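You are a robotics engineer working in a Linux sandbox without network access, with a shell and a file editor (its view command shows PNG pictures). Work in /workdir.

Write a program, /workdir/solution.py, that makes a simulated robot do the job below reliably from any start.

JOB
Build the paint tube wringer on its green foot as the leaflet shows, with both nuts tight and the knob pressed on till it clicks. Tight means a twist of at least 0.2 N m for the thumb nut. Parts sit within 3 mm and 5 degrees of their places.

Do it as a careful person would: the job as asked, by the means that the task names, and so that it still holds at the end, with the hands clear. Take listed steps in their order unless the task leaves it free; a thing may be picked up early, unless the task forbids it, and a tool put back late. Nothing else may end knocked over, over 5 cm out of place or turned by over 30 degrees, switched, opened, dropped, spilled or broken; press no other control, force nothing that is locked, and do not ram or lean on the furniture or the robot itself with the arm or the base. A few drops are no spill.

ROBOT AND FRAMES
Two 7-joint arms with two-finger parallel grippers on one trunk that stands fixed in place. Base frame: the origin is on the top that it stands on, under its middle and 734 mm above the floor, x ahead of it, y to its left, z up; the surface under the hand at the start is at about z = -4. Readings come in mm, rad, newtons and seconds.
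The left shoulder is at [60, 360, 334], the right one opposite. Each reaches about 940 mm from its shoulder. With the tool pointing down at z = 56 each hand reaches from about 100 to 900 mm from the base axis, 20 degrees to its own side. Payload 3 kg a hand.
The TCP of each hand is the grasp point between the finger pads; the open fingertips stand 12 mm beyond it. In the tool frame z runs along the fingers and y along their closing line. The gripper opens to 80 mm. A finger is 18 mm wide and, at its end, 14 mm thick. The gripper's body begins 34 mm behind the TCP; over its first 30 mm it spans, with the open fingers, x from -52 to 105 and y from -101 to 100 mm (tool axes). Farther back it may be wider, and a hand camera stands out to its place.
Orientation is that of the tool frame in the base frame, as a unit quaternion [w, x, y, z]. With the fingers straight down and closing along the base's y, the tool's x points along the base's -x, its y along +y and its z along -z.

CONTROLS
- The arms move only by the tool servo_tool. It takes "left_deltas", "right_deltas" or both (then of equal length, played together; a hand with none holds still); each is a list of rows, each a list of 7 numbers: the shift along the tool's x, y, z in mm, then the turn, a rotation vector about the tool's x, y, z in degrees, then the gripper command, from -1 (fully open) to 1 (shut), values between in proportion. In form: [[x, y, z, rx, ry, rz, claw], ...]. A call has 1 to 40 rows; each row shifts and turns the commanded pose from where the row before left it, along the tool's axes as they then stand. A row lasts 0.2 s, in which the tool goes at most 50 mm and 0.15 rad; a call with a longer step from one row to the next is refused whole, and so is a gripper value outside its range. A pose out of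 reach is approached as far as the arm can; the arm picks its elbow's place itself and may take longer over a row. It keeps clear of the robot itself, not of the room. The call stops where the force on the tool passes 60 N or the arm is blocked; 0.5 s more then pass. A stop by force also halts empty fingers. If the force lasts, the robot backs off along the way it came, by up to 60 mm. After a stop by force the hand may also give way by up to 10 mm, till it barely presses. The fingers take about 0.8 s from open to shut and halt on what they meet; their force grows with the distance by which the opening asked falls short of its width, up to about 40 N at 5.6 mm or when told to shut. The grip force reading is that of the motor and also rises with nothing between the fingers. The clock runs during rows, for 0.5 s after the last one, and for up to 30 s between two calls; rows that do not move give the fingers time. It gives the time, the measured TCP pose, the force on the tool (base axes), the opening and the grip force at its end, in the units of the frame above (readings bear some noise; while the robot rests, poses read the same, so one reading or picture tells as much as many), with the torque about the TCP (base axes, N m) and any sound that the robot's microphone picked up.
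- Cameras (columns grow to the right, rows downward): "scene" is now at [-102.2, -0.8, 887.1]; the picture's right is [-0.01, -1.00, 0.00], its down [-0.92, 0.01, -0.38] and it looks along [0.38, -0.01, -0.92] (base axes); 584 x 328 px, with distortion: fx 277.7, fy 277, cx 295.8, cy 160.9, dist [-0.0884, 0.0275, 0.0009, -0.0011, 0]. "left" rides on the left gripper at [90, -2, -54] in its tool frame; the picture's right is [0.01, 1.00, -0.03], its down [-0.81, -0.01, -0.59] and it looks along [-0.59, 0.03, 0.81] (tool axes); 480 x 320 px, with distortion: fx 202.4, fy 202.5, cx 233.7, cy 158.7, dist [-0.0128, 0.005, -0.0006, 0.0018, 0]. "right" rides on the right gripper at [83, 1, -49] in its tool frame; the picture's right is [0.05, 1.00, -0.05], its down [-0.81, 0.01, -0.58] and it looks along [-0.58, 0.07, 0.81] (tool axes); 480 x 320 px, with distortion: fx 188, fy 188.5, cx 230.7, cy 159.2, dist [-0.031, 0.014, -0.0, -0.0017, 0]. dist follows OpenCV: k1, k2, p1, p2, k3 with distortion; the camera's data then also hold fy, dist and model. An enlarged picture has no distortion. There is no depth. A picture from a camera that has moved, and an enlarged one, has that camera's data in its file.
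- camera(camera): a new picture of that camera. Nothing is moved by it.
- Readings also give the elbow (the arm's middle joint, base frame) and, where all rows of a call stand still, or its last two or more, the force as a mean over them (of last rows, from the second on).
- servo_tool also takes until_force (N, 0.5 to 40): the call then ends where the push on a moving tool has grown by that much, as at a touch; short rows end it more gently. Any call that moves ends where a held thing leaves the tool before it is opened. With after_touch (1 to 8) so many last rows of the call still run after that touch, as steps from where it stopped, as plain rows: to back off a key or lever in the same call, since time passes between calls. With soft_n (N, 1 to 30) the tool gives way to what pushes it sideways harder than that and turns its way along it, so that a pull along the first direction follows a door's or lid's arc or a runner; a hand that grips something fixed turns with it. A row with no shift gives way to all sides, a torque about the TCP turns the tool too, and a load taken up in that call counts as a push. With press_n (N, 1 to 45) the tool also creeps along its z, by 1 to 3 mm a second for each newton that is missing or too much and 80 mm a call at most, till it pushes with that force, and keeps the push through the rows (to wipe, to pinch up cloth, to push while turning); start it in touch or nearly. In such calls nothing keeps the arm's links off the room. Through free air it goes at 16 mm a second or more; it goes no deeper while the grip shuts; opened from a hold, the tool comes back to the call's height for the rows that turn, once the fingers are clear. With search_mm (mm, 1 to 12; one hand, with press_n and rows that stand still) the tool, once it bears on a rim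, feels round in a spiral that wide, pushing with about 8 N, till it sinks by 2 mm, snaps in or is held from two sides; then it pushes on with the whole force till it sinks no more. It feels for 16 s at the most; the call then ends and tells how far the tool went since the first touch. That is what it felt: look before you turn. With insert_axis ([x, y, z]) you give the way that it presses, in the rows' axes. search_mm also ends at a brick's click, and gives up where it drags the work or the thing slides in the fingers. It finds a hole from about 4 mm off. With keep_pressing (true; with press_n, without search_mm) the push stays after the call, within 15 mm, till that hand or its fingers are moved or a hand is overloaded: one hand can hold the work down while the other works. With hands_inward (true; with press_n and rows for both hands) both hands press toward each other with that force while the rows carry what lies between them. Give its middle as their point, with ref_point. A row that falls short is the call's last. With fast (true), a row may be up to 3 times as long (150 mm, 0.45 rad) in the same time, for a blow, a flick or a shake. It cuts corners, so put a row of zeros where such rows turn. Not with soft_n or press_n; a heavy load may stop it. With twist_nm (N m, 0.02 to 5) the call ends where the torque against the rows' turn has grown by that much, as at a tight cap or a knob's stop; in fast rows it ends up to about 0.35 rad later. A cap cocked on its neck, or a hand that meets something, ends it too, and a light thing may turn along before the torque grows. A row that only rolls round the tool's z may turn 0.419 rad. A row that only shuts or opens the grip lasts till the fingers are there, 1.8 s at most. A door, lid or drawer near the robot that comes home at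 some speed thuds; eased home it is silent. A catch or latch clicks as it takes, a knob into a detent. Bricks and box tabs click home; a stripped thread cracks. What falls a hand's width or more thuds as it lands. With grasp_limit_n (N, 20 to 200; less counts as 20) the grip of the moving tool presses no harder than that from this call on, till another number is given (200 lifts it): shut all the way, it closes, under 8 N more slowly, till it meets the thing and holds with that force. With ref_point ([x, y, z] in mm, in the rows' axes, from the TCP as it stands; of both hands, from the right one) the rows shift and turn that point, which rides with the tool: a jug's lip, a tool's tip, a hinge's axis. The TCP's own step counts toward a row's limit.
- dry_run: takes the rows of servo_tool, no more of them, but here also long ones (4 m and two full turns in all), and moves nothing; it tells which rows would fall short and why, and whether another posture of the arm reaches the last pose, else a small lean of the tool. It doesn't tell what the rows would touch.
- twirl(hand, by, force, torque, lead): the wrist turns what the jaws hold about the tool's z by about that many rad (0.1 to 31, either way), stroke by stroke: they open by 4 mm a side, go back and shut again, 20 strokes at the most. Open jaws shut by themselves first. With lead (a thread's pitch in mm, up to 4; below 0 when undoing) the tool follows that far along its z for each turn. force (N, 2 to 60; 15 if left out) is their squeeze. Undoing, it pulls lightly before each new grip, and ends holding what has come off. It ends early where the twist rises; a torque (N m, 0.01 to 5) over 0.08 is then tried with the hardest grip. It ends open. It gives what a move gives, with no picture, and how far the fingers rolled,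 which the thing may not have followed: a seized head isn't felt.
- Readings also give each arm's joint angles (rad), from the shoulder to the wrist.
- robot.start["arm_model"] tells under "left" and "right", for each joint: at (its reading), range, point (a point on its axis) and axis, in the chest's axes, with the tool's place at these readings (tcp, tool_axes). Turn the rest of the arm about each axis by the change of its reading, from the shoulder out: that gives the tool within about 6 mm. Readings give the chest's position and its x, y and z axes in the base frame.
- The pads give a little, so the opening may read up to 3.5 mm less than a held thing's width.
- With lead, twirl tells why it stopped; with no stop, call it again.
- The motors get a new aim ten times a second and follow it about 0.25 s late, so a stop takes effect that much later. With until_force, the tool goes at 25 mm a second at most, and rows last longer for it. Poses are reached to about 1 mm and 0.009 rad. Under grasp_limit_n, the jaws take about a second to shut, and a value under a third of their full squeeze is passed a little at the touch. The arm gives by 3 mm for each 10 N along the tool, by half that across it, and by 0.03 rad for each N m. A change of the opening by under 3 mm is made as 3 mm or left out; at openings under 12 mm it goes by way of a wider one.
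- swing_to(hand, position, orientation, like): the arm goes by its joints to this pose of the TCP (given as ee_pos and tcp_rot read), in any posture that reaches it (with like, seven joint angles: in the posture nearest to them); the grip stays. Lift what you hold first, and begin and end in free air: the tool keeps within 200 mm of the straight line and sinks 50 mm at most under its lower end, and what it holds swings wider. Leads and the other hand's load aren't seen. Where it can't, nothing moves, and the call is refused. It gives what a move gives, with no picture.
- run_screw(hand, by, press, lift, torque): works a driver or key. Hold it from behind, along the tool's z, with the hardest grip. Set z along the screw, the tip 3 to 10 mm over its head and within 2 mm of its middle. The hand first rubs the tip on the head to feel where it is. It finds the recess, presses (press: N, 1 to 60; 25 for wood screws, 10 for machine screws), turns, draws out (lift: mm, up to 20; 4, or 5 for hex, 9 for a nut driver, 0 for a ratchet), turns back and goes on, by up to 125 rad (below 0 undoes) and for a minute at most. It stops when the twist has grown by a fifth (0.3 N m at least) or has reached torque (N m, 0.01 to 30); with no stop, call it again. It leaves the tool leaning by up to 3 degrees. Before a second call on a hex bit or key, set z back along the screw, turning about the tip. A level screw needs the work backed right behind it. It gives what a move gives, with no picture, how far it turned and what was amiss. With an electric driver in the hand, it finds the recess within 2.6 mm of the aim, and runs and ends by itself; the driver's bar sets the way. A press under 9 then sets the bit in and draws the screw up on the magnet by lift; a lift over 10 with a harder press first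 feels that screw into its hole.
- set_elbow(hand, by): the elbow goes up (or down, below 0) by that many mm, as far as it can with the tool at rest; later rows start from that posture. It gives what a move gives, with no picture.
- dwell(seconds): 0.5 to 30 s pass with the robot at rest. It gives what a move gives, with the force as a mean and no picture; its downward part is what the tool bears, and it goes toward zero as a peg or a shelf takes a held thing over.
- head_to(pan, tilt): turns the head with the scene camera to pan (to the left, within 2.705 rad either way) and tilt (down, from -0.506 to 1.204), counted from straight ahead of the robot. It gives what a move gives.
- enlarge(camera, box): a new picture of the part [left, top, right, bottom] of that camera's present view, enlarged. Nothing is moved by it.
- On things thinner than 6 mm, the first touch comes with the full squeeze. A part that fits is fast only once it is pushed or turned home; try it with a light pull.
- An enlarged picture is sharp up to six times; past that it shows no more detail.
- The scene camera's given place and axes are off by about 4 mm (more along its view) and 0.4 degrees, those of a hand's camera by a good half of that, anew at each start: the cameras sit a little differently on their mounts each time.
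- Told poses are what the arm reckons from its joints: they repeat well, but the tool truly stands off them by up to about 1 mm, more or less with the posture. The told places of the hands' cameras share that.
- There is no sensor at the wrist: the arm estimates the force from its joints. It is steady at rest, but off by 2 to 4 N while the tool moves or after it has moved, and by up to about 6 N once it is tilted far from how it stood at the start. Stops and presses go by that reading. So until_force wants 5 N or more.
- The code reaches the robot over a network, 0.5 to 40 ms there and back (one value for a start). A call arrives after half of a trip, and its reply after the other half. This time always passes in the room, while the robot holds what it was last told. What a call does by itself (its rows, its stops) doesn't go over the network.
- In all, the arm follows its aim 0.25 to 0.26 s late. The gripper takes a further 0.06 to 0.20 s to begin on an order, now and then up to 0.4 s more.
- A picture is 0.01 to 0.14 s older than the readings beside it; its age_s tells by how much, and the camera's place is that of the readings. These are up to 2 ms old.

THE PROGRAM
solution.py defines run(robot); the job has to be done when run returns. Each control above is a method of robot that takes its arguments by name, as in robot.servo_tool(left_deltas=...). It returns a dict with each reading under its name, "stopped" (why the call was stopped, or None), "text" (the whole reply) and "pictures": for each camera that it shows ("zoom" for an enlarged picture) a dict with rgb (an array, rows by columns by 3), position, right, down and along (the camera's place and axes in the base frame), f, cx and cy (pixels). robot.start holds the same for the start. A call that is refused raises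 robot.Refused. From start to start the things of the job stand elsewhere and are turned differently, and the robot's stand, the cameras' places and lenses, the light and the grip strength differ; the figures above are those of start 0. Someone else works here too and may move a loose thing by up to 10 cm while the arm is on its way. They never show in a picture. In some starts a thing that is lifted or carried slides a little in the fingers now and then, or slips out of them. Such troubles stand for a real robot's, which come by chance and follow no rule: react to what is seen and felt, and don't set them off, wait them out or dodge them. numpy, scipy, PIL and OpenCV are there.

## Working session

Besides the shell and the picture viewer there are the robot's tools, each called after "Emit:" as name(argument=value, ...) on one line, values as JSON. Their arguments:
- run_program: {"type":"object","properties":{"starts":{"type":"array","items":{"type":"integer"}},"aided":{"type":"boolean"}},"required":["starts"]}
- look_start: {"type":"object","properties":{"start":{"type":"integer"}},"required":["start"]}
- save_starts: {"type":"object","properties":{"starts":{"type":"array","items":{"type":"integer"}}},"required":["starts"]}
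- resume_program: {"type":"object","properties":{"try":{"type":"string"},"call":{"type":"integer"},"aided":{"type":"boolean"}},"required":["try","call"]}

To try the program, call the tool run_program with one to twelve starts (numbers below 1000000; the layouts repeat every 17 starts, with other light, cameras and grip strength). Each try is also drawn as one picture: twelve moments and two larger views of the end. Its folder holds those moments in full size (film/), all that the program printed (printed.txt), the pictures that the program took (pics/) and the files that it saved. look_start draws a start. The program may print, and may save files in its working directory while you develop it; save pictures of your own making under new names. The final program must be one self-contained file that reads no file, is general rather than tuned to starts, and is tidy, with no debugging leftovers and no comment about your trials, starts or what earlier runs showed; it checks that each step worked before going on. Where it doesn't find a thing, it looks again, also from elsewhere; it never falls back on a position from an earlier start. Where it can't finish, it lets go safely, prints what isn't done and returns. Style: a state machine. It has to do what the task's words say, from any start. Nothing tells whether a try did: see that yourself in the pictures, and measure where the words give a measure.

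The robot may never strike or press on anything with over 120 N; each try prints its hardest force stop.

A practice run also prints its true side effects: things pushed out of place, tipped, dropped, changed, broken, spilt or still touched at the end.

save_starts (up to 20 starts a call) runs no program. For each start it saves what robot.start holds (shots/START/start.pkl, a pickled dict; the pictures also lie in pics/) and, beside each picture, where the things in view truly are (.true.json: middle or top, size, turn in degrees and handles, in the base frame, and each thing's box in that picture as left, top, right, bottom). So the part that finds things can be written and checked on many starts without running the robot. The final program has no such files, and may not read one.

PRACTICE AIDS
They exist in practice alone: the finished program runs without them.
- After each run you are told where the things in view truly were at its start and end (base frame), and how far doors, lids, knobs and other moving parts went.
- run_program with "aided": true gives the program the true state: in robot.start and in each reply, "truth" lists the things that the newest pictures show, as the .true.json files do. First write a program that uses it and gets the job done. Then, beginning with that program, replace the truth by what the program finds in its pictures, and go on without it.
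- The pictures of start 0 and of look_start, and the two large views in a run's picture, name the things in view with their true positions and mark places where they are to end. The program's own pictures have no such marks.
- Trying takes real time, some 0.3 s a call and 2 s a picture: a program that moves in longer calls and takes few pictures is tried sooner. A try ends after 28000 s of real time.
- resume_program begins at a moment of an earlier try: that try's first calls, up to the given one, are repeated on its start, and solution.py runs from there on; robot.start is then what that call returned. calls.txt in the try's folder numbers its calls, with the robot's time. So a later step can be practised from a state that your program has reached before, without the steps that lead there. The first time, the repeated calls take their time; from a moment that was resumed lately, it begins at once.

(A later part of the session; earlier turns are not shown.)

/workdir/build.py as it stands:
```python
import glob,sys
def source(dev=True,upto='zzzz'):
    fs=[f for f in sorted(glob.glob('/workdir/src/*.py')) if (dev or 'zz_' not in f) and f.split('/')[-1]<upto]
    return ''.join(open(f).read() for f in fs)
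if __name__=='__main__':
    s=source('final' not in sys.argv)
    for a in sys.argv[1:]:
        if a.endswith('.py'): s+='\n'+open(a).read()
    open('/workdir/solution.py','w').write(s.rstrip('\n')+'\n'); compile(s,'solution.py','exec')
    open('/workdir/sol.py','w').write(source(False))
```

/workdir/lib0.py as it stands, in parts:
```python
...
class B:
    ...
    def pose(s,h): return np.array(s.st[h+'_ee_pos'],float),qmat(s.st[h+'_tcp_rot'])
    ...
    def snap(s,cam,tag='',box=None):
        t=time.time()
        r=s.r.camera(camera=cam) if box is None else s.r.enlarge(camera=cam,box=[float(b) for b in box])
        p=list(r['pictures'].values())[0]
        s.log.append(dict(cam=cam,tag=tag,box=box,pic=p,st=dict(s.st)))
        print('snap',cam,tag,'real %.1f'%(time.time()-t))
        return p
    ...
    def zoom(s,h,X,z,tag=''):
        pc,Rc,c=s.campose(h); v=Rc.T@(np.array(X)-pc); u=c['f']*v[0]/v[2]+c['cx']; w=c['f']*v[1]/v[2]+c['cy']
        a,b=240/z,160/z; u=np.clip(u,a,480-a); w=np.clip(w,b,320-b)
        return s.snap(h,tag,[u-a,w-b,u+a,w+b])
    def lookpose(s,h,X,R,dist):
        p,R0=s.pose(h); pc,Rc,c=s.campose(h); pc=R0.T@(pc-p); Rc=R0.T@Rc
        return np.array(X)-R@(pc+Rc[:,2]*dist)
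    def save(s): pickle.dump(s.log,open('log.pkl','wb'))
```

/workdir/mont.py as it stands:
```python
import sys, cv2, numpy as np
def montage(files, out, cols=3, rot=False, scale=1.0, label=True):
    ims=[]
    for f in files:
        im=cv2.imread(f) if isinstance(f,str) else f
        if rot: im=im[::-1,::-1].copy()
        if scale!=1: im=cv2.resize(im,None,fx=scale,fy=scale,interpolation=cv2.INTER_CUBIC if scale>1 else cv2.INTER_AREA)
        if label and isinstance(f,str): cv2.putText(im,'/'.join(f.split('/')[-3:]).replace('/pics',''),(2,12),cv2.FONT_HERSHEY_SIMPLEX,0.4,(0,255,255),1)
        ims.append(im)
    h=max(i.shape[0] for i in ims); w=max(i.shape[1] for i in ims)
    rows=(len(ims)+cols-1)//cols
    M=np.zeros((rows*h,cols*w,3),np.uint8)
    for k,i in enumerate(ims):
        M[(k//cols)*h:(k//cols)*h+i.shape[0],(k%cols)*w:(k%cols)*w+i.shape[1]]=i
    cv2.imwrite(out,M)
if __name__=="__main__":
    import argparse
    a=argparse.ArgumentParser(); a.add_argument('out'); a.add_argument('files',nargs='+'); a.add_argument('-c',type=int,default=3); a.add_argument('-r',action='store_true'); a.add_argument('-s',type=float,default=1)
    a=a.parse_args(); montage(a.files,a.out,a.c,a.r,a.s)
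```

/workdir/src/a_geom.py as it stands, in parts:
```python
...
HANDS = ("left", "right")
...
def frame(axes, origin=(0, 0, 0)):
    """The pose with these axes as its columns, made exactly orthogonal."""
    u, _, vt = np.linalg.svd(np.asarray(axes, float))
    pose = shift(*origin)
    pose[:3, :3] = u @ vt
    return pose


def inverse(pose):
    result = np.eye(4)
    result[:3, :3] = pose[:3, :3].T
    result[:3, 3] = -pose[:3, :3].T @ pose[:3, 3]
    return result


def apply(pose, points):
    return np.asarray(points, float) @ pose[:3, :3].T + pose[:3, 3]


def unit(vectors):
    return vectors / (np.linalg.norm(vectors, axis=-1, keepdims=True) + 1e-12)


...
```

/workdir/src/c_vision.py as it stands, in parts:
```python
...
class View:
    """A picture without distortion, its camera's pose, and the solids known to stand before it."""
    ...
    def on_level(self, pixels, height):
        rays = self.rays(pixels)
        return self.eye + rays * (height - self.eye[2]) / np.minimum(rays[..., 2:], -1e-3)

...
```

View /tmp/a.png

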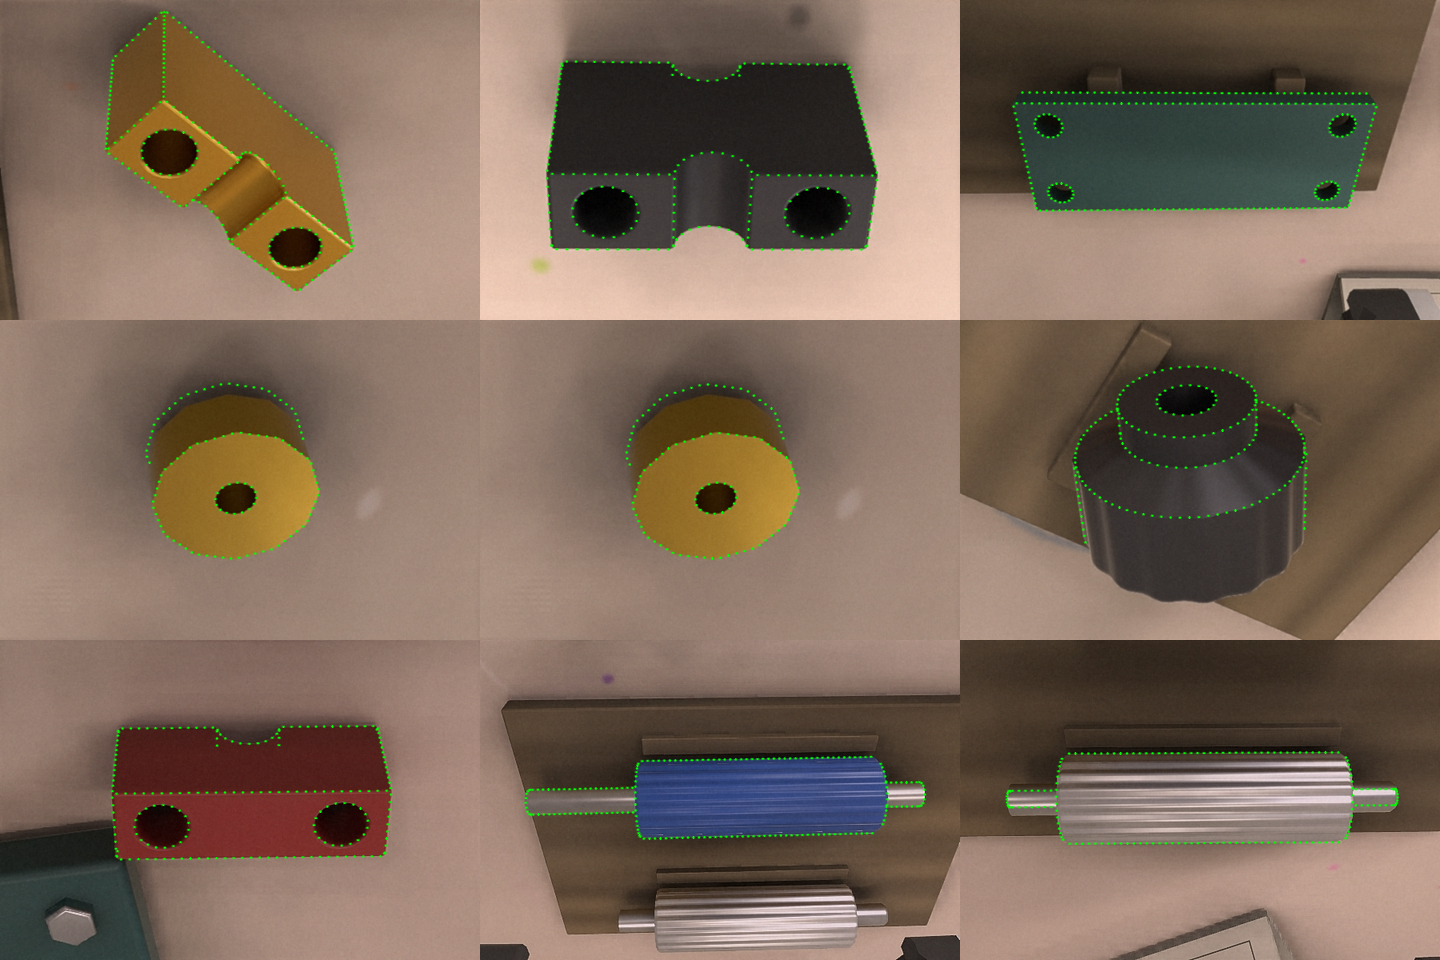

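```bash
cd /workdir
cat > src/e_arm.py <<'EOF'

# ---------------------------------------------------------------------------------------- the arms

def spins(axis, angles):
    """Rotation matrices about one axis."""
    cross = np.cross(np.eye(3), axis)
    angles = np.asarray(angles)[..., None, None]
    return np.eye(3) + np.sin(angles) * cross + (1 - np.cos(angles)) * (cross @ cross)


def angle_about(axis, source, target):
    """The turn about the axis that brings source nearest to target."""
    return np.arctan2(np.cross(source, target) @ axis,
                      (source * target).sum(-1) - (source @ axis) * (target @ axis))


def two_angles(outer, inner, source, target, branch):
    """The turns about two axes at right angles that bring source to target, or NaN."""
    a, b = target @ outer, source @ inner
    rest = (target * target).sum(-1) - a * a - b * b
    between = (a[..., None] * outer + b[..., None] * inner
               + (branch * np.sqrt(np.where(rest < 0, np.nan, rest)))[..., None] * np.cross(outer, inner))
    return angle_about(outer, between, target), angle_about(inner, source, between)


def balls(a, b, radius, count):
    """A row of balls from a to b, each as x, y, z, radius."""
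    return np.column_stack([np.linspace(a, b, count), np.full(count, radius)])


class Arm:
    """One arm's kinematics. A posture is its seven joint angles; methods take arrays of postures."""

    def __init__(self, model, chest, side):
        self.rest, self.limits = np.array(model["at"]), np.array(model["range"])
        self.points = apply(chest, model["point"])
        self.axes = unit(np.array(model["axis"]) @ chest[:3, :3].T)
        self.rest_tool = chest @ frame(np.transpose(model["tool_axes"]), model["tcp"])
        shoulder, _, upper, elbow, wrist, _, flange = self.points
        fore = self.axes[4] * np.sign((wrist - elbow) @ self.axes[4])
        hinge, down = -side * self.axes[5], self.rest_tool[:3, 2]
        self.shoulder = shoulder
        self.links = [
            (1, balls(shoulder - 65 * self.axes[1], shoulder + 65 * self.axes[1], 64, 3)),
            (2, balls(0.75 * shoulder + 0.25 * upper, 0.2 * shoulder + 0.8 * upper, 64, 4)),
            (3, balls(elbow - 55 * self.axes[3], elbow + 55 * self.axes[3], 60, 3)),
            (4, balls(wrist - 320 * fore, wrist - 200 * fore, 60, 3)),
            (4, balls(wrist - 160 * fore + 50 * hinge, wrist + 78 * hinge, 52, 4)),
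            (5, balls(wrist + 5 * hinge, flange - 5 * down, 55, 3)),
            (6, balls(flange - 35 * down, flange + 70 * down, 47, 4))]

    def motions(self, postures):
        """How each link is moved from where it rests."""
        motion, result = np.eye(4), []
        for axis, point, angles in zip(self.axes, self.points, (postures - self.rest).T):
            step = np.tile(np.eye(4), (len(postures), 1, 1))
            step[:, :3, :3] = spins(axis, angles)
            step[:, :3, 3] = point - step[:, :3, :3] @ point
            motion = motion @ step
            result.append(motion)
        return result

    def tool(self, postures):
        return self.motions(postures)[-1] @ self.rest_tool

    def balls(self, postures):
        motions = self.motions(postures)
        return np.concatenate([moved_balls(motions[link], row) for link, row in self.links], 1)

    def postures(self, pose, margin=0.08):
        """Postures that put the tool at the pose, the most comfortable first."""
        last, wrist_branch, shoulder_branch = (grid.ravel() for grid in np.meshgrid(
            np.linspace(*self.limits[6], 120) - self.rest[6], (-1, 1), (-1, 1)))
        axes, (shoulder, _, _, elbow, wrist, _, flange) = self.axes, self.points
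        whole = pose @ inverse(self.rest_tool)
        six = whole[:3, :3] @ spins(axes[6], -last)
        span = apply(whole, flange) + six @ (wrist - flange) - shoulder
        upper, fore = np.linalg.norm(shoulder - elbow), np.linalg.norm(wrist - elbow)
        cosine = (upper ** 2 + fore ** 2 - (span ** 2).sum(1)) / (2 * upper * fore)
        fold = angle_about(axes[3], wrist - elbow, shoulder - elbow)
        fourth = fold - np.sign(fold) * np.arccos(np.where(np.abs(cosine) > 1, np.nan, cosine))
        fifth, sixth = two_angles(axes[4], axes[5], -np.einsum("nji,nj->ni", six, span),
                                  spins(axes[3], -fourth) @ (shoulder - elbow) + elbow - wrist, wrist_branch)
        three = six @ spins(axes[5], -sixth) @ spins(axes[4], -fifth) @ spins(axes[3], -fourth)
        first, second = two_angles(axes[0], axes[1], axes[2], three @ axes[2], shoulder_branch)
        third = angle_about(axes[2], axes[1], spins(axes[1], -second) @ spins(axes[0], -first) @ three @ axes[1])
        low, high = self.limits.T
        found = np.column_stack([first, second, third, fourth, fifth, sixth, last]) + self.rest
        found = low + (found[np.isfinite(found).all(1)] - low) % (2 * math.pi)
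        found = found[((found > low + margin) & (found < high - margin)).all(1)]
        return found[np.argsort(self.strain(found))]

    def strain(self, postures):
        """Grows with a twisted arm and with joints near their stops."""
        room = np.minimum(postures - self.limits[:, 0], self.limits[:, 1] - postures)
        return postures ** 2 @ (0.15, 0, 0.4, 0, 0.15, 0, 0) + 12 * (np.maximum(0.35 - room, 0) ** 2).sum(-1)


def moved_balls(poses, row):
    """The balls at each of the poses."""
    middles = np.einsum("nij,kj->nki", poses[:, :3, :3], row[:, :3]) + poses[:, None, :3, 3]
    return np.concatenate([middles, np.broadcast_to(row[:, 3:], (len(poses), len(row), 1))], 2)

EOF
cat > t1.py <<'EOF'
def run(robot):
    import sys,time; sys.path.insert(0,'/workdir')
    from lib0 import B,down
    np.set_printoptions(precision=3,suppress=True,linewidth=200)
    b=B(robot); st=robot.start
    chest=frame(np.transpose(st['chest axes']),st['chest position'])
    A={h:Arm(st['arm_model'][h],chest,s) for h,s in zip(HANDS,(1,-1))}
    def swing(h,T,q=None):
        if q is None: q=A[h].postures(T)[0]
        x=Rotation.from_matrix(T[:3,:3]).as_quat(); t=time.time()
        try:
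            r=b.upd(robot.swing_to(hand=h,position=T[:3,3].tolist(),orientation=[x[3],*x[:3]],like=q.tolist()))
        except robot.Refused as e: print('refused',e); return
        print('swing',q,'dq',np.array(r[h+'_joint angles'])-q,'err',r[h+'_ee_pos']-T[:3,3],r['time_s'],r['stopped'],'real %.1f'%(time.time()-t),[k for k in r if k not in st])
    for h in HANDS:
        q=np.array([-0.7,-0.8,0,2.5,0,1.44,-0.5]); T=A[h].tool(q[None])[0]; print(T[:3,3]); swing(h,T,q)
    b.snap('scene')
    swing('right',frame(down(0),(340,-40,170)))
    for d in ([.3,0,0],[.3,0,0],[-.3,0,0],[-.3,0,0],[0,.3,0],[0,-.3,0],[0,0,0],[0,0,0],[1,0,0],[-1,0,0],[0,1,0],[0,-1,0],[0,0,10],[0,0,-10]):
        p0=b.pose('right')[0]; r=b.upd(robot.servo_tool(right_deltas=[d+[0,0,0,-1]])); p1=b.pose('right')[0]; r=b.upd(robot.dwell(seconds=0.5)); print(d,p1-p0,p1,b.pose('right')[0],r['right_wrist_force'])
    r=robot.dry_run(right_deltas=[[250,40,0,0,0,0,-1]]); print(r)
    r=robot.dry_run(right_deltas=[[20,40,0,0,0,0,-1]]); print(r)
    swing('right',frame(down(90),(100,-130,100)))
    swing('right',frame(down(110,-45),(120,-200,400)))
    b.snap('right')
    swing('right',frame(down(170,-40),(350,-80,260)))
    b.snap('right')
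    swing('right',frame(down(-40),(40,-750,150)))
    b.snap('right')
    b.save()
EOF
python3 build.py t1.py
```

```text
(no output)
```

Emit:
run_program(starts=[2])

```text
start 2: the program crashed; ended at 36 s after 35 calls; force stops 0; side effects: none; picture: runs/008_start2/film.png
truly, at the start (base frame, mm): brass saddle middle [269.0, -284.0, 4.0], turned 151.0 degrees; brass saddle middle [180.0, -293.0, 4.0], turned -136.0 degrees; spacer block middle [389.0, -296.0, 4.0], turned 30.0 degrees; spacer block middle [380.0, -529.0, 4.0], turned 86.0 degrees; drive roller middle [318.0, -148.0, 11.0], turned 25.0 degrees; top roller middle [365.0, -113.0, 11.0], turned 25.0 degrees; bridge plate middle [320.0, -706.0, 11.0], turned -71.0 degrees; thumb nut middle [304.0, -353.0, -3.0], turned 107.0 degrees; thumb nut middle [448.0, -695.0, -3.0], turned 22.0 degrees; winding knob middle [321.0, -815.0, 17.0], turned 123.0 degrees; leaflet middle [592.0, -469.0, 118.0], turned -93.0 degrees; head rail middle [420.0, 43.0, -4.0], turned -29.0 degrees; roller board middle [340.0, -126.0, -4.0], turned -65.0 degrees
truly, at the end (base frame, mm): brass saddle middle [180.0, -293.0, 4.0], turned -136.0 degrees; spacer block middle [380.0, -529.0, 4.0], turned 86.0 degrees; top block middle [38.0, -749.0, -1.0], turned -100.0 degrees; drive roller middle [318.0, -148.0, 11.0], turned 25.0 degrees; top roller middle [365.0, -113.0, 11.0], turned 25.0 degrees; thumb nut middle [304.0, -353.0, -3.0], turned 107.0 degrees; roller board middle [340.0, -126.0, -4.0], turned -65.0 degrees; steel cup middle [277.0, 77.0, 4.0], turned -79.0 degrees; steel cup middle [266.0, 154.0, 4.0], turned -93.0 degrees; head rail middle [420.0, 43.0, -4.0],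 turned -29.0 degrees; easel base middle [379.0, 524.0, 7.0], turned -93.0 degrees
[]
[0.3, 0, 0] [ 0.4 -0.4  0.1] [339.8 -40.3 170.2] [339.8 -40.3 170.2] [0.7, 0.2, 0.6]
[0.3, 0, 0] [0. 0. 0.] [339.8 -40.3 170.2] [339.8 -40.3 170.2] [0.7, 0.1, 0.6]
[-0.3, 0, 0] [0. 0. 0.] [339.8 -40.3 170.2] [339.8 -40.3 170.2] [0.7, 0.1, 0.6]
[-0.3, 0, 0] [0. 0. 0.] [339.8 -40.3 170.2] [339.8 -40.3 170.2] [0.7, 0.1, 0.6]
[0, 0.3, 0] [0. 0. 0.] [339.8 -40.3 170.2] [339.8 -40.3 170.2] [0.7, 0.1, 0.6]
[0, -0.3, 0] [0. 0. 0.] [339.8 -40.3 170.2] [339.8 -40.3 170.2] [0.8, 0.1, 0.6]
[0, 0, 0] [0. 0. 0.] [339.8 -40.3 170.2] [339.8 -40.3 170.2] [0.8, 0.2, 0.6]
[0, 0, 0] [0. 0. 0.] [339.8 -40.3 170.2] [339.8 -40.3 170.2] [0.7, 0.1, 0.7]
[1, 0, 0] [0. 0. 0.] [339.8 -40.3 170.2] [339.  -39.6 170.2] [-0.2, -0.3, 1.0]
[-1, 0, 0] [ 0.8 -0.7 -0.1] [339.8 -40.3 170.1] [339.8 -40.3 170.1] [-1.9, 1.3, 1.1]
[0, 1, 0] [ 0.5  0.9 -0.1] [340.3 -39.4 170. ] [340.4 -39.4 170.1] [-0.9, 0.3, 1.5]
[0, -1, 0] [-0.5 -0.5  0. ] [339.9 -39.9 170.1] [339.9 -39.9 170. ] [0.1, -0.2, 0.5]
[0, 0, 10] [ 0.4  0.2 -9.5] [340.3 -39.7 160.5] [340.3 -39.7 160.6] [0.0, 0.5, 2.7]
[0, 0, -10] [-0.5 -0.1  9.6] [339.8 -39.8 170.2] [339.9 -39.8 170. ] [-0.3, 0.3, -2.0]
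{'stopped': None, 'text': "right hand would fall short: row 1 (row 1: the arm would meet the robot's body; short by 8.0 mm and 0.0 rad; no clear posture reaches the last pose from here; it does with the tool turned by [-0.192, 0.192, 0.0] rad about the base axes)", 'right hand would fall short': "row 1 (row 1: the arm would meet the robot's body; short by 8.0 mm and 0.0 rad; no clear posture reaches the last pose from here; it does with the tool turned by [-0.192, 0.192, 0.0] rad about the base axes)", 'pictures': {}}
{'stopped': None, 'text': 'every row is in reach', 'every row is in reach': '', 'pictures': {}}
swing [ 0.316  0.22   1.264  2.748  2.557 -0.386 -2.589] dq [-0.023  0.009  0.038  0.011 -0.049 -0.001  0.065] err [ 0.2 -0.4 -0.4] 36.3 None real 2.3 []
Traceback (most recent call last):
  File "solution.py", line 425, in run
    swing('right',frame(down(110,-45),(120,-200,400)))
    ~~~~~^^^^^^^^^^^^^^^^^^^^^^^^^^^^^^^^^^^^^^^^^^^^^
  File "solution.py", line 410, in swing
    if q is None: q=A[h].postures(T)[0]
                    ~~~~~~~~~~~~~~~~^^^
IndexError: index 0 is out of bounds for axis 0 with size 0
```

```bash
cd /workdir; head -7 runs/008_start2/printed.txt; python3 - <<'EOF'
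s=open('t1.py').read()
a=s.index("    for d in (");
s=s[:a]+'''    for d in [[.3,0,0]]*8+[[0,.3,0]]*8:
        p0=b.pose('right')[0]; r=b.upd(robot.servo_tool(right_deltas=[d+[0,0,0,-1]])); p1=b.pose('right')[0]; print(d,p1,r['right_wrist_force'])
    for k in range(3):
        r=b.upd(robot.dwell(seconds=2)); print(b.pose('right')[0],r['right_wrist_force'])
    swing('right',frame(down(125,-45),(220,-200,350)))
    b.snap('right')
    swing('right',frame(down(170,-40),(350,-80,260)))
    b.snap('right')
    swing('right',frame(down(0),(400,-450,250)))
    swing('right',frame(down(-40),(40,-750,150)))
    b.snap('right')
    b.save()
'''
open('t1.py','w').write(s)
EOF
python3 build.py t1.py
```

```text
[297.522 560.106 438.674]
swing [-0.7  -0.8   0.    2.5   0.    1.44 -0.5 ] dq [ 0.03  -0.003 -0.023  0.005 -0.017 -0.005  0.015] err [-0.522  0.694 -0.274] 2.8 None real 1.3 []
[ 297.467 -560.132  438.712]
swing [-0.7  -0.8   0.    2.5   0.    1.44 -0.5 ] dq [ 0.026 -0.003 -0.021  0.003 -0.016 -0.002  0.011] err [-0.467 -0.468 -0.112] 4.1 None real 0.6 []
snap scene  real 0.4
swing [ 0.592 -0.074  0.265  2.64   0.036  0.573  0.826] dq [-0.06  -0.001  0.061 -0.003  0.001  0.006  0.001] err [-0.6  0.1  0.1] 6.9 None real 1.3 []
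[0.3, 0, 0] [ 0.4 -0.4  0.1] [339.8 -40.3 170.2] [339.8 -40.3 170.2] [0.7, 0.2, 0.6]
```

Emit:
run_program(starts=[2])

```text
start 2: the program ran to its end; ended at 40 s after 30 calls; force stops 0; side effects: none; picture: runs/009_start2/film.png
truly, at the start (base frame, mm): brass saddle middle [269.0, -284.0, 4.0], turned 151.0 degrees; brass saddle middle [180.0, -293.0, 4.0], turned -136.0 degrees; spacer block middle [389.0, -296.0, 4.0], turned 30.0 degrees; spacer block middle [380.0, -529.0, 4.0], turned 86.0 degrees; drive roller middle [318.0, -148.0, 11.0], turned 25.0 degrees; top roller middle [365.0, -113.0, 11.0], turned 25.0 degrees; bridge plate middle [320.0, -706.0, 11.0], turned -71.0 degrees; thumb nut middle [304.0, -353.0, -3.0], turned 107.0 degrees; thumb nut middle [448.0, -695.0, -3.0], turned 22.0 degrees; winding knob middle [321.0, -815.0, 17.0], turned 123.0 degrees; leaflet middle [592.0, -469.0, 118.0], turned -93.0 degrees; head rail middle [420.0, 43.0, -4.0], turned -29.0 degrees; roller board middle [340.0, -126.0, -4.0], turned -65.0 degrees
truly, at the end (base frame, mm): brass saddle middle [269.0, -284.0, 4.0], turned 151.0 degrees; brass saddle middle [180.0, -293.0, 4.0], turned -136.0 degrees; spacer block middle [389.0, -296.0, 4.0], turned 30.0 degrees; spacer block middle [380.0, -529.0, 4.0], turned 86.0 degrees; top block middle [38.0, -749.0, -1.0], turned -100.0 degrees; drive roller middle [318.0, -148.0, 11.0], turned 25.0 degrees; top roller middle [365.0, -113.0, 11.0], turned 25.0 degrees; bridge plate middle [320.0, -706.0, 11.0], turned -71.0 degrees; thumb nut middle [304.0, -353.0, -3.0], turned 107.0 degrees; thumb nut middle [448.0, -695.0, -3.0], turned 22.0 degrees; winding knob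 middle [321.0, -815.0, 17.0], turned 123.0 degrees; bridge board middle [305.0, -751.0, -1.0], turned -71.0 degrees; easel base middle [379.0, 524.0, 7.0], turned -93.0 degrees
[297.522 560.106 438.674]
swing [-0.7  -0.8   0.    2.5   0.    1.44 -0.5 ] dq [ 0.03  -0.003 -0.023  0.005 -0.017 -0.005  0.015] err [-0.522  0.694 -0.274] 2.8 None real 1.2 []
[ 297.467 -560.132  438.712]
swing [-0.7  -0.8   0.    2.5   0.    1.44 -0.5 ] dq [ 0.026 -0.003 -0.021  0.003 -0.016 -0.002  0.011] err [-0.467 -0.468 -0.112] 4.1 None real 0.6 []
snap scene  real 0.4
swing [ 0.592 -0.074  0.265  2.64   0.036  0.573  0.826] dq [-0.06  -0.001  0.061 -0.003  0.001  0.006  0.001] err [-0.6  0.1  0.1] 6.9 None real 1.2 []
[0.3, 0, 0] [339.8 -40.3 170.2] [0.7, 0.1, 0.6]
[0.3, 0, 0] [339.8 -40.3 170.2] [0.7, 0.1, 0.6]
[0.3, 0, 0] [339.8 -40.3 170.2] [0.7, 0.1, 0.6]
[0.3, 0, 0] [339.  -39.6 170.2] [1.2, -0.6, 1.6]
[0.3, 0, 0] [338.4 -39.9 170.2] [1.2, 0.5, -0.3]
[0.3, 0, 0] [338.4 -40.  170. ] [1.1, 0.3, -0.3]
[0.3, 0, 0] [338.4 -40.  170. ] [1.1, 0.3, -0.2]
[0.3, 0, 0] [337.7 -40.  170. ] [-0.2, 1.3, 0.4]
[0, 0.3, 0] [337.7 -40.1 169.9] [-0.4, 1.3, 0.5]
[0, 0.3, 0] [337.6 -38.8 169.9] [-0.4, 0.9, -0.4]
[0, 0.3, 0] [338.  -39.4 170.1] [-0.7, 0.9, 0.0]
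[0, 0.3, 0] [337.9 -39.4 170.1] [-0.6, 0.8, 0.0]
[0, 0.3, 0] [336.8 -38.5 169.8] [0.2, 0.0, 0.5]
[0, 0.3, 0] [337.7 -37.8 169.7] [-0.8, -1.3, 0.2]
[0, 0.3, 0] [337.7 -37.8 169.8] [-0.8, -1.3, 0.1]
[0, 0.3, 0] [337.7 -37.8 169.8] [-0.8, -1.2, 0.1]
[337.7 -37.8 169.8] [-0.8, -1.2, 0.2]
[337.7 -37.8 169.8] [-0.8, -1.2, 0.2]
[337.7 -37.8 169.8] [-0.8, -1.2, 0.2]
swing [-0.461 -1.122  0.445  2.846  0.884  2.023 -2.445] dq [ 0.086  0.033 -0.056  0.011 -0.02  -0.06   0.049] err [-0.2  0.1 -0.4] 30.8 None real 2.5 []
snap right  real 0.8
swing [ 1.076 -0.034 -0.515  2.303  0.436  1.434 -2.589] dq [-0.086  0.003  0.086  0.001  0.004 -0.001 -0.005] err [ 0.   0.3 -0.5] 33.9 None real 1.5 []
snap right  real 0.4
swing [-0.207 -0.496 -0.054  2.795 -0.035  0.843 -0.232] dq [ 0.025  0.    -0.028 -0.001 -0.017  0.     0.012] err [ 0.2  0.2 -0.2] 37.7 None real 1.8 []
swing [-1.242 -0.114 -0.397  2.756 -0.093  0.493 -0.858] dq [ 0.046  0.001 -0.05   0.    -0.015 -0.003  0.008] err [-0.4 -0.2 -0.6] 40.1 None real 1.3 []
snap right  real 0.3
```

```bash
cd /workdir
P=runs/009_start2/pics; python3 mont.py /tmp/a.png $(ls $P/*.png | tail -n +4) -c 2 -s 1.3
```

```text
(no output)
```

View /tmp/a.png

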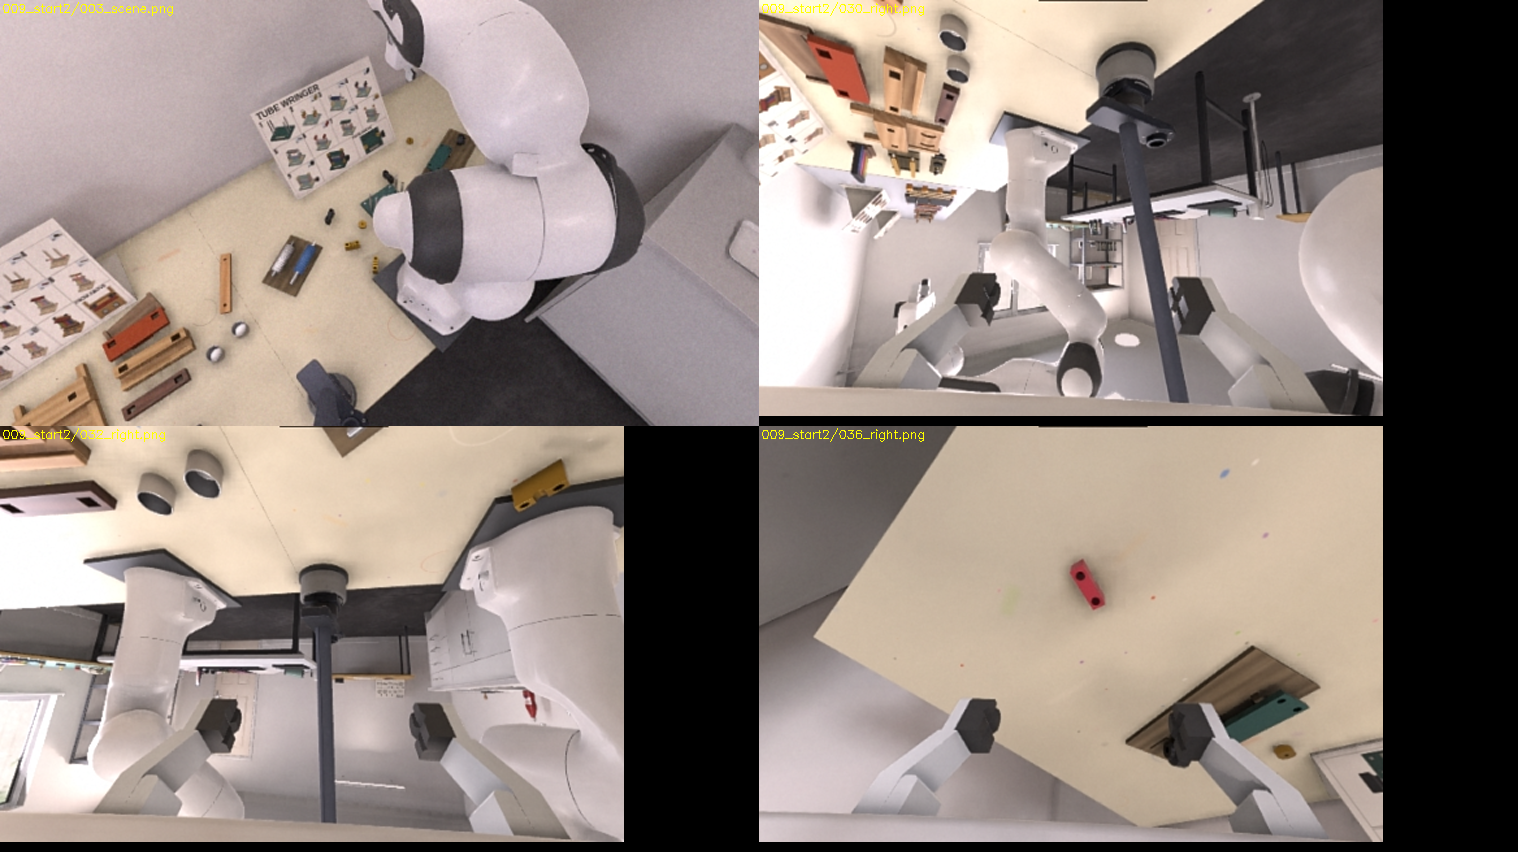

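```bash
cd /workdir; cat > /tmp/g.py <<'EOF'
from dimfit import *
L=pickle.load(open('runs/009_start2/log.pkl','rb'))
def ray(p,uv):
    K=np.array([[p['f'],0,p['cx']],[0,p['fy'],p['cy']],[0,0,1]]); n=cv2.undistortPoints(np.array([[uv]],float),K,p['dist'])[0,0]
    return p['position'],unit(n[0]*p['right']+n[1]*p['down']+p['along'])
def m(i,uv): return ray(L[i]['pic'],(np.array(uv)-[(0,0),(759,0),(0,426),(759,426)][i])/1.3)
def pl(r,k,v): return r[0]+r[1]*(v-r[0][k])/r[1][k]
for n,uv in dict(plf=(1090,108),plr=(1172,135),pb=(1127,128),pt=(1178,398),ptl=(1169,398),stub=(1127,75)).items(): print(n,pl(m(1,uv),1,0))
for n,uv in dict(dl=(300,580),dr=(348,580),df=(324,564),p1=(85,558),p2=(163,548),p3=(241,603),q1=(497,497),q2=(443,586)).items(): print(n,pl(m(2,uv),2,-10))
for n,uv in dict(c1=(815,636),c2=(1140,826),c0=(951,427)).items(): print(n,pl(m(3,uv),2,-10))
for n,uv in dict(e1=(100,255),e2=(270,165),b1=(374,273),b2=(443,350)).items(): print(n,pl(m(0,uv),2,-10))
def und(p,f=130):
    K=np.array([[p['f'],0,p['cx']],[0,p['fy'],p['cy']],[0,0,1]]); return cv2.undistort(p['rgb'][...,::-1].copy(),K,p['dist'])
for s,uv in {0:[(440,64),(478,268)],14:[(422,140),(412,305)],12:[(418,66)],4:[(448,133)],15:[(412,97)]}.items():
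    p=pickle.load(open(f'shots/{s}/start.pkl','rb'))['pictures']['scene']; print(s,[pl(ray(p,u),2,-5) for u in uv])
montage([f'shots/{s}/pics/000_right.png' for s in (14,31,12,53)],'/tmp/a.png',2)
EOF
python3 - < /tmp/g.py; python3 -c "
import pickle,glob
for f in sorted(glob.glob('/workdir/shots/*/start.pkl'),key=lambda f:int(f.split('/')[-2])%17):
    s=pickle.load(open(f,'rb')); print(f.split('/')[-2],[round(v) for v in s['left_ee_pos']],[round(v) for v in s['right_ee_pos']],[round(v) for v in s['right_elbow']],end=' | ')
"
```

```text
plf [ 78.28   0.   100.59]
plr [-129.17    0.     89.34]
pb [ -2.03   0.   111.31]
pt [-102.68    0.    573.04]
ptl [-79.86   0.   566.53]
stub [-5.14  0.    4.87]
dl [ -4.19  54.59 -10.  ]
dr [-25.36 -51.95 -10.  ]
df [ 48.82 -12.5  -10.  ]
p1 [158.77 440.32 -10.  ]
p2 [155.89 261.34 -10.  ]
p3 [-101.1   263.27  -10.  ]
q1 [ 154.49 -263.28  -10.  ]
q2 [ -97.8  -264.99  -10.  ]
c1 [ -119.97 -1041.72   -10.  ]
c2 [  633.06 -1076.44   -10.  ]
c0 [-107.4  -749.35  -10.  ]
e1 [744.2  290.04 -10.  ]
e2 [ 692.89 -271.11  -10.  ]
b1 [ 166.87 -275.23  -10.  ]
b2 [-102.33 -267.12  -10.  ]
0 [array([ 700.74, -622.93,   -5.  ]), array([-105.16, -570.16,   -5.  ])]
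14 [array([ 672.74, -446.02,   -5.  ]), array([ -49.31, -464.33,   -5.  ])]
12 [array([ 793.12, -728.58,   -5.  ])]
4 [array([ 536.47, -543.95,   -5.  ])]
15 [array([ 813.29, -541.13,   -5.  ])]
17 [544, 187, 283] [448, -295, 361] [-19, -360, 651] | 0 [581, 177, 331] [502, -249, 388] [37, -350, 660] | 34 [559, 80, 364] [563, -355, 363] [92, -360, 659] | 18 [559, 263, 339] [547, -299, 376] [77, -354, 660] | 1 [576, 144, 322] [502, -229, 304] [66, -349, 660] | 2 [588, -63, 343] [376, -463, 352] [-76, -320, 628] | 19 [601, -99, 315] [340, -425, 365] [-130, -328, 598] | 53 [568, -2, 323] [192, -758, 286] [52, -337, 660] | 36 [480, -70, 378] [396, -422, 328] [-64, -335, 635] | 3 [604, -105, 303] [312, -468, 392] [-134, -290, 587] | 50000 [549, -110, 285] [362, -376, 357] [-116, -359, 609] | 20 [618, -63, 302] [432, -530, 296] [25, -342, 658] | 4 [505, 443, 314] [628, -28, 338] [219, -272, 605] | 5 [416, 535, 395] [515, 72, 288] [185, -251, 615] | 6 [536, 184, 341] [505, -319, 280] [66, -354, 661] | 7 [485, -8, 287] [366, -385, 373] [-113, -356, 611] | 8 [650, 211, 326] [593, -257, 384] [126, -346, 654] | 999999 [604, 186, 321] [506, -233, 312] [66, -348, 660] | 9 [512, 442, 349] [604, -89, 350] [182, -303, 632] | 10 [522, 135, 365] [462, -248, 376] [0, -352, 655] | 11 [498, 135, 382] [585, -340, 394] [109, -358, 657] | 29 [486, 0, 374] [362, -481, 357] [-81, -307, 624] | 12 [478, -83, 373] [318, -411, 341] [-162, -402, 570] | 13 [492, 457, 298] [556, 11, 328] [183, -275, 625] | 14 [553, 88, 337] [545, -308, 360] [77, -354, 660] | 31 [496, 143, 326] [526, -388, 292] [80, -361, 660] | 15 [595, 172, 327] [449, -302, 387] [-24, -359, 650] | 1002 [648, 248, 325] [662, -203, 293] [215, -324, 619] | 16 [551, 228, 360] [593, -285, 391] [120, -351, 655] | 
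```

View /tmp/a.png

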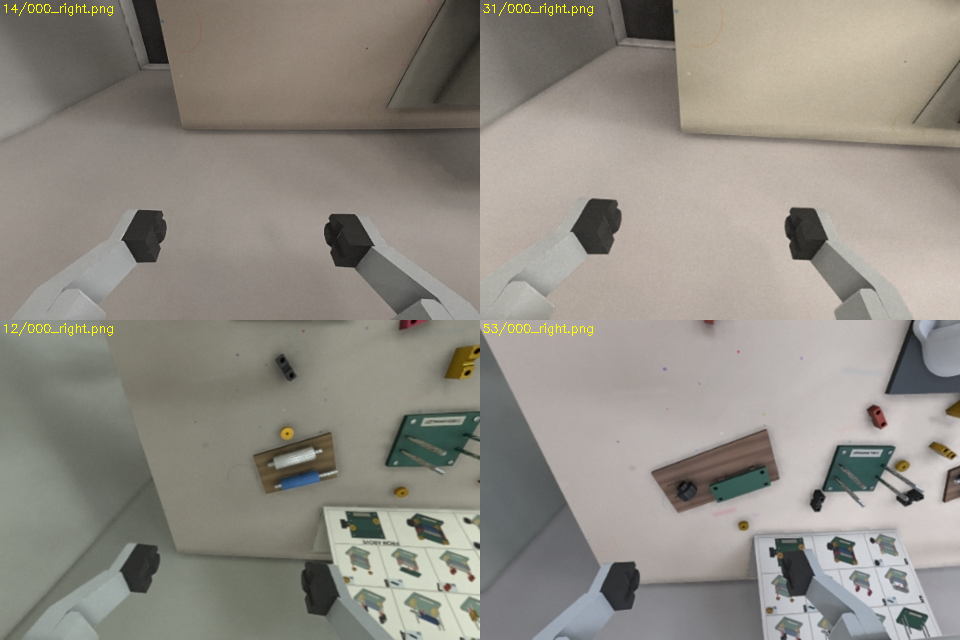

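```bash
cd /workdir; cat > /tmp/g.py <<'EOF'
from dimfit import *
def ray(p,uv):
    K=np.array([[p['f'],0,p['cx']],[0,p['fy'],p['cy']],[0,0,1]]); n=cv2.undistortPoints(np.array([[uv]],float),K,p['dist'])[0,0]
    return p['position'],unit(n[0]*p['right']+n[1]*p['down']+p['along'])
def pl(r,k,v): return r[0]+r[1]*(v-r[0][k])/r[1][k]
for s,uv in {14:[(145,64)],31:[(143,38)]}.items():
    p=pickle.load(open(f'shots/{s}/start.pkl','rb'))['pictures']['right']; print(s,[pl(ray(p,u),2,-734) for u in uv])
EOF
python3 - < /tmp/g.py
cat > t1.py <<'EOF'
def run(robot):
    import sys,time,pickle; sys.path.insert(0,'/workdir')
    from lib0 import B,down
    import lib0; lib0.print=lambda *a:None
    b=B(robot); st=robot.start
    chest=frame(np.transpose(st['chest axes']),st['chest position'])
    A={h:Arm(st['arm_model'][h],chest,s) for h,s in zip(HANDS,(1,-1))}
    def swing(h,T,q=None):
        if q is None:
            q=A[h].postures(T)
            if not len(q): return False
            q=q[0]
        x=Rotation.from_matrix(T[:3,:3]).as_quat()
        try: r=b.upd(robot.swing_to(hand=h,position=T[:3,3].tolist(),orientation=[x[3],*x[:3]],like=q.tolist()))
        except robot.Refused as e: print('refused',e); return False
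        return True
    truth={}
    def tr(r):
        t=r.get('truth',[]); t=t['things'] if isinstance(t,dict) else t
        for a in t: truth[(a['name'],round(a['centre'][0]/30),round(a['centre'][1]/30))]=a
    tr(st)
    def sz(P,z,tag):
        v=np.array([c['right'],c['down'],c['along']])@(np.array(P)-c['position'])
        u=cv2.projectPoints(v[None],np.zeros(3),np.zeros(3),np.array([[c['f'],0,c['cx']],[0,c['fy'],c['cy']],[0,0,1]]),c['dist'])[0][0,0]
        a=np.array([292,164])/z; u=np.clip(u,a,np.array([584,328])-a); return b.snap('scene',tag,[*(u-a),*(u+a)])
    for h in HANDS:
        q=np.array([-0.7,-0.8,0,2.5,0,1.44,-0.5]); swing(h,A[h].tool(q[None])[0],q)
    b.upd(robot.head_to(pan=0,tilt=1.15)); b.upd(robot.dwell(seconds=.5))
    r=robot.camera(camera='scene'); tr(r); c=r['pictures']['scene']
    for h in HANDS:
        p,R=b.pose(h)
        for y in (-50,50): b.zoom(h,p+R@[0,y,-4],3.5,'finger')
    for y in (-600,0,600): sz([320,y,0],2.2,'tile')
    lf=[t for t in truth.values() if t['name']=='leaflet'][0]
    sz(lf['centre'],3,'leaflet')
    h='left' if lf['centre'][1]>20 else 'right'
    for yaw,tilt in ((0,0),(0,25)):
        R=down(yaw,tilt)
        if swing(h,frame(R,(400,lf['centre'][1],330))):
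            b.upd(robot.dwell(seconds=.5)); p=b.snap(h,'high',[0,0,480,320]); tr(robot.camera(camera=h))
    im=cv2.GaussianBlur(p['rgb'].astype(float),(0,0),1); im/=np.median(im.reshape(-1,3),0)
    m=ndimage.binary_opening((im[...,1]>1.25*im[...,0])&(im[...,2]<1.3*im[...,1]),iterations=2); lab,n=ndimage.label(m); k=np.argmax(np.bincount(lab.ravel())[1:])+1
    v=View(p,frame(np.array([p['right'],p['down'],p['along']]).T,p['position'])); F=v.on_level(np.argwhere(lab==k).mean(0)[::-1],8); print('foot',F.round(),'leaflet',lf['centre'])
    F[2]=45
    if abs(F[1]-lf['centre'][1])<150 and 200<F[0]<450:
      for yaw,tilt in ((0,0),(60,0),(-60,0),(0,25),(0,-15)):
        R=down(yaw,tilt)
        if swing(h,frame(R,b.lookpose(h,F,R,235))):
            b.upd(robot.dwell(seconds=.5)); b.zoom(h,F,2.0,'foot')
    for h in HANDS:
        q=np.array([-0.7,-0.8,0,2.5,0,1.44,-0.5]); swing(h,A[h].tool(q[None])[0],q)
    for t in truth.values():
        if t['name']!='leaflet' and 'board' not in t['name']: sz(t['centre'],6,t)
    pickle.dump(dict(log=b.log,truth=list(truth.values()),start=st,F=F),open('log.pkl','wb'))
EOF
python3 build.py t1.py
```

```text
14 [array([ 674.35, -817.42, -734.  ])]
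31 [array([ 679.67, -808.64, -734.  ])]
```

Emit:
run_program(starts=[12], aided=true)

```text
start 12: the program ran to its end; ended at 36 s after 52 calls; force stops 0; side effects: none; picture: runs/010_start12/film.png
truly, at the start (base frame, mm): brass saddle middle [212.0, -73.0, 10.0], turned 101.0 degrees; brass saddle middle [97.0, -122.0, 10.0], turned -167.0 degrees; spacer block middle [63.0, 151.0, 10.0], turned -39.0 degrees; spacer block middle [228.0, -350.0, 10.0], turned -48.0 degrees; top block middle [415.0, 120.0, 5.0], turned -117.0 degrees; top block middle [156.0, -163.0, 5.0], turned 23.0 degrees; drive roller middle [449.0, -269.0, 17.0], turned 23.0 degrees; top roller middle [398.0, -304.0, 17.0], turned -157.0 degrees; bridge plate middle [288.0, 165.0, 17.0], turned 97.0 degrees; thumb nut middle [347.0, -325.0, 2.0], turned -36.0 degrees; thumb nut middle [471.0, -38.0, 2.0], turned -133.0 degrees; winding knob middle [302.0, 256.0, 23.0], turned 4.0 degrees; leaflet middle [611.0, 11.0, 122.0], turned -85.0 degrees; roller board middle [426.0, -291.0, 1.0], turned 113.0 degrees
truly, at the end (base frame, mm): brass saddle middle [212.0, -73.0, 10.0], turned 101.0 degrees; brass saddle middle [97.0, -122.0, 10.0], turned -167.0 degrees; spacer block middle [63.0, 151.0, 10.0], turned -39.0 degrees; spacer block middle [228.0, -350.0, 10.0], turned -48.0 degrees; top block middle [415.0, 120.0, 5.0], turned -117.0 degrees; top block middle [156.0, -163.0, 5.0], turned 23.0 degrees; drive roller middle [449.0, -269.0, 17.0], turned 23.0 degrees; top roller middle [398.0, -304.0, 17.0], turned -157.0 degrees; bridge plate middle [288.0, 165.0, 17.0], turned 97.0 degrees; thumb nut middle [347.0, -325.0, 2.0], turned -36.0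 degrees; thumb nut middle [471.0, -38.0, 2.0], turned -133.0 degrees; winding knob middle [302.0, 256.0, 23.0], turned 4.0 degrees; ledge middle [290.0, 686.0, 11.0], turned -68.0 degrees
foot [355. -45.   8.] leaflet [611.0, 11.0, 122.0]
```

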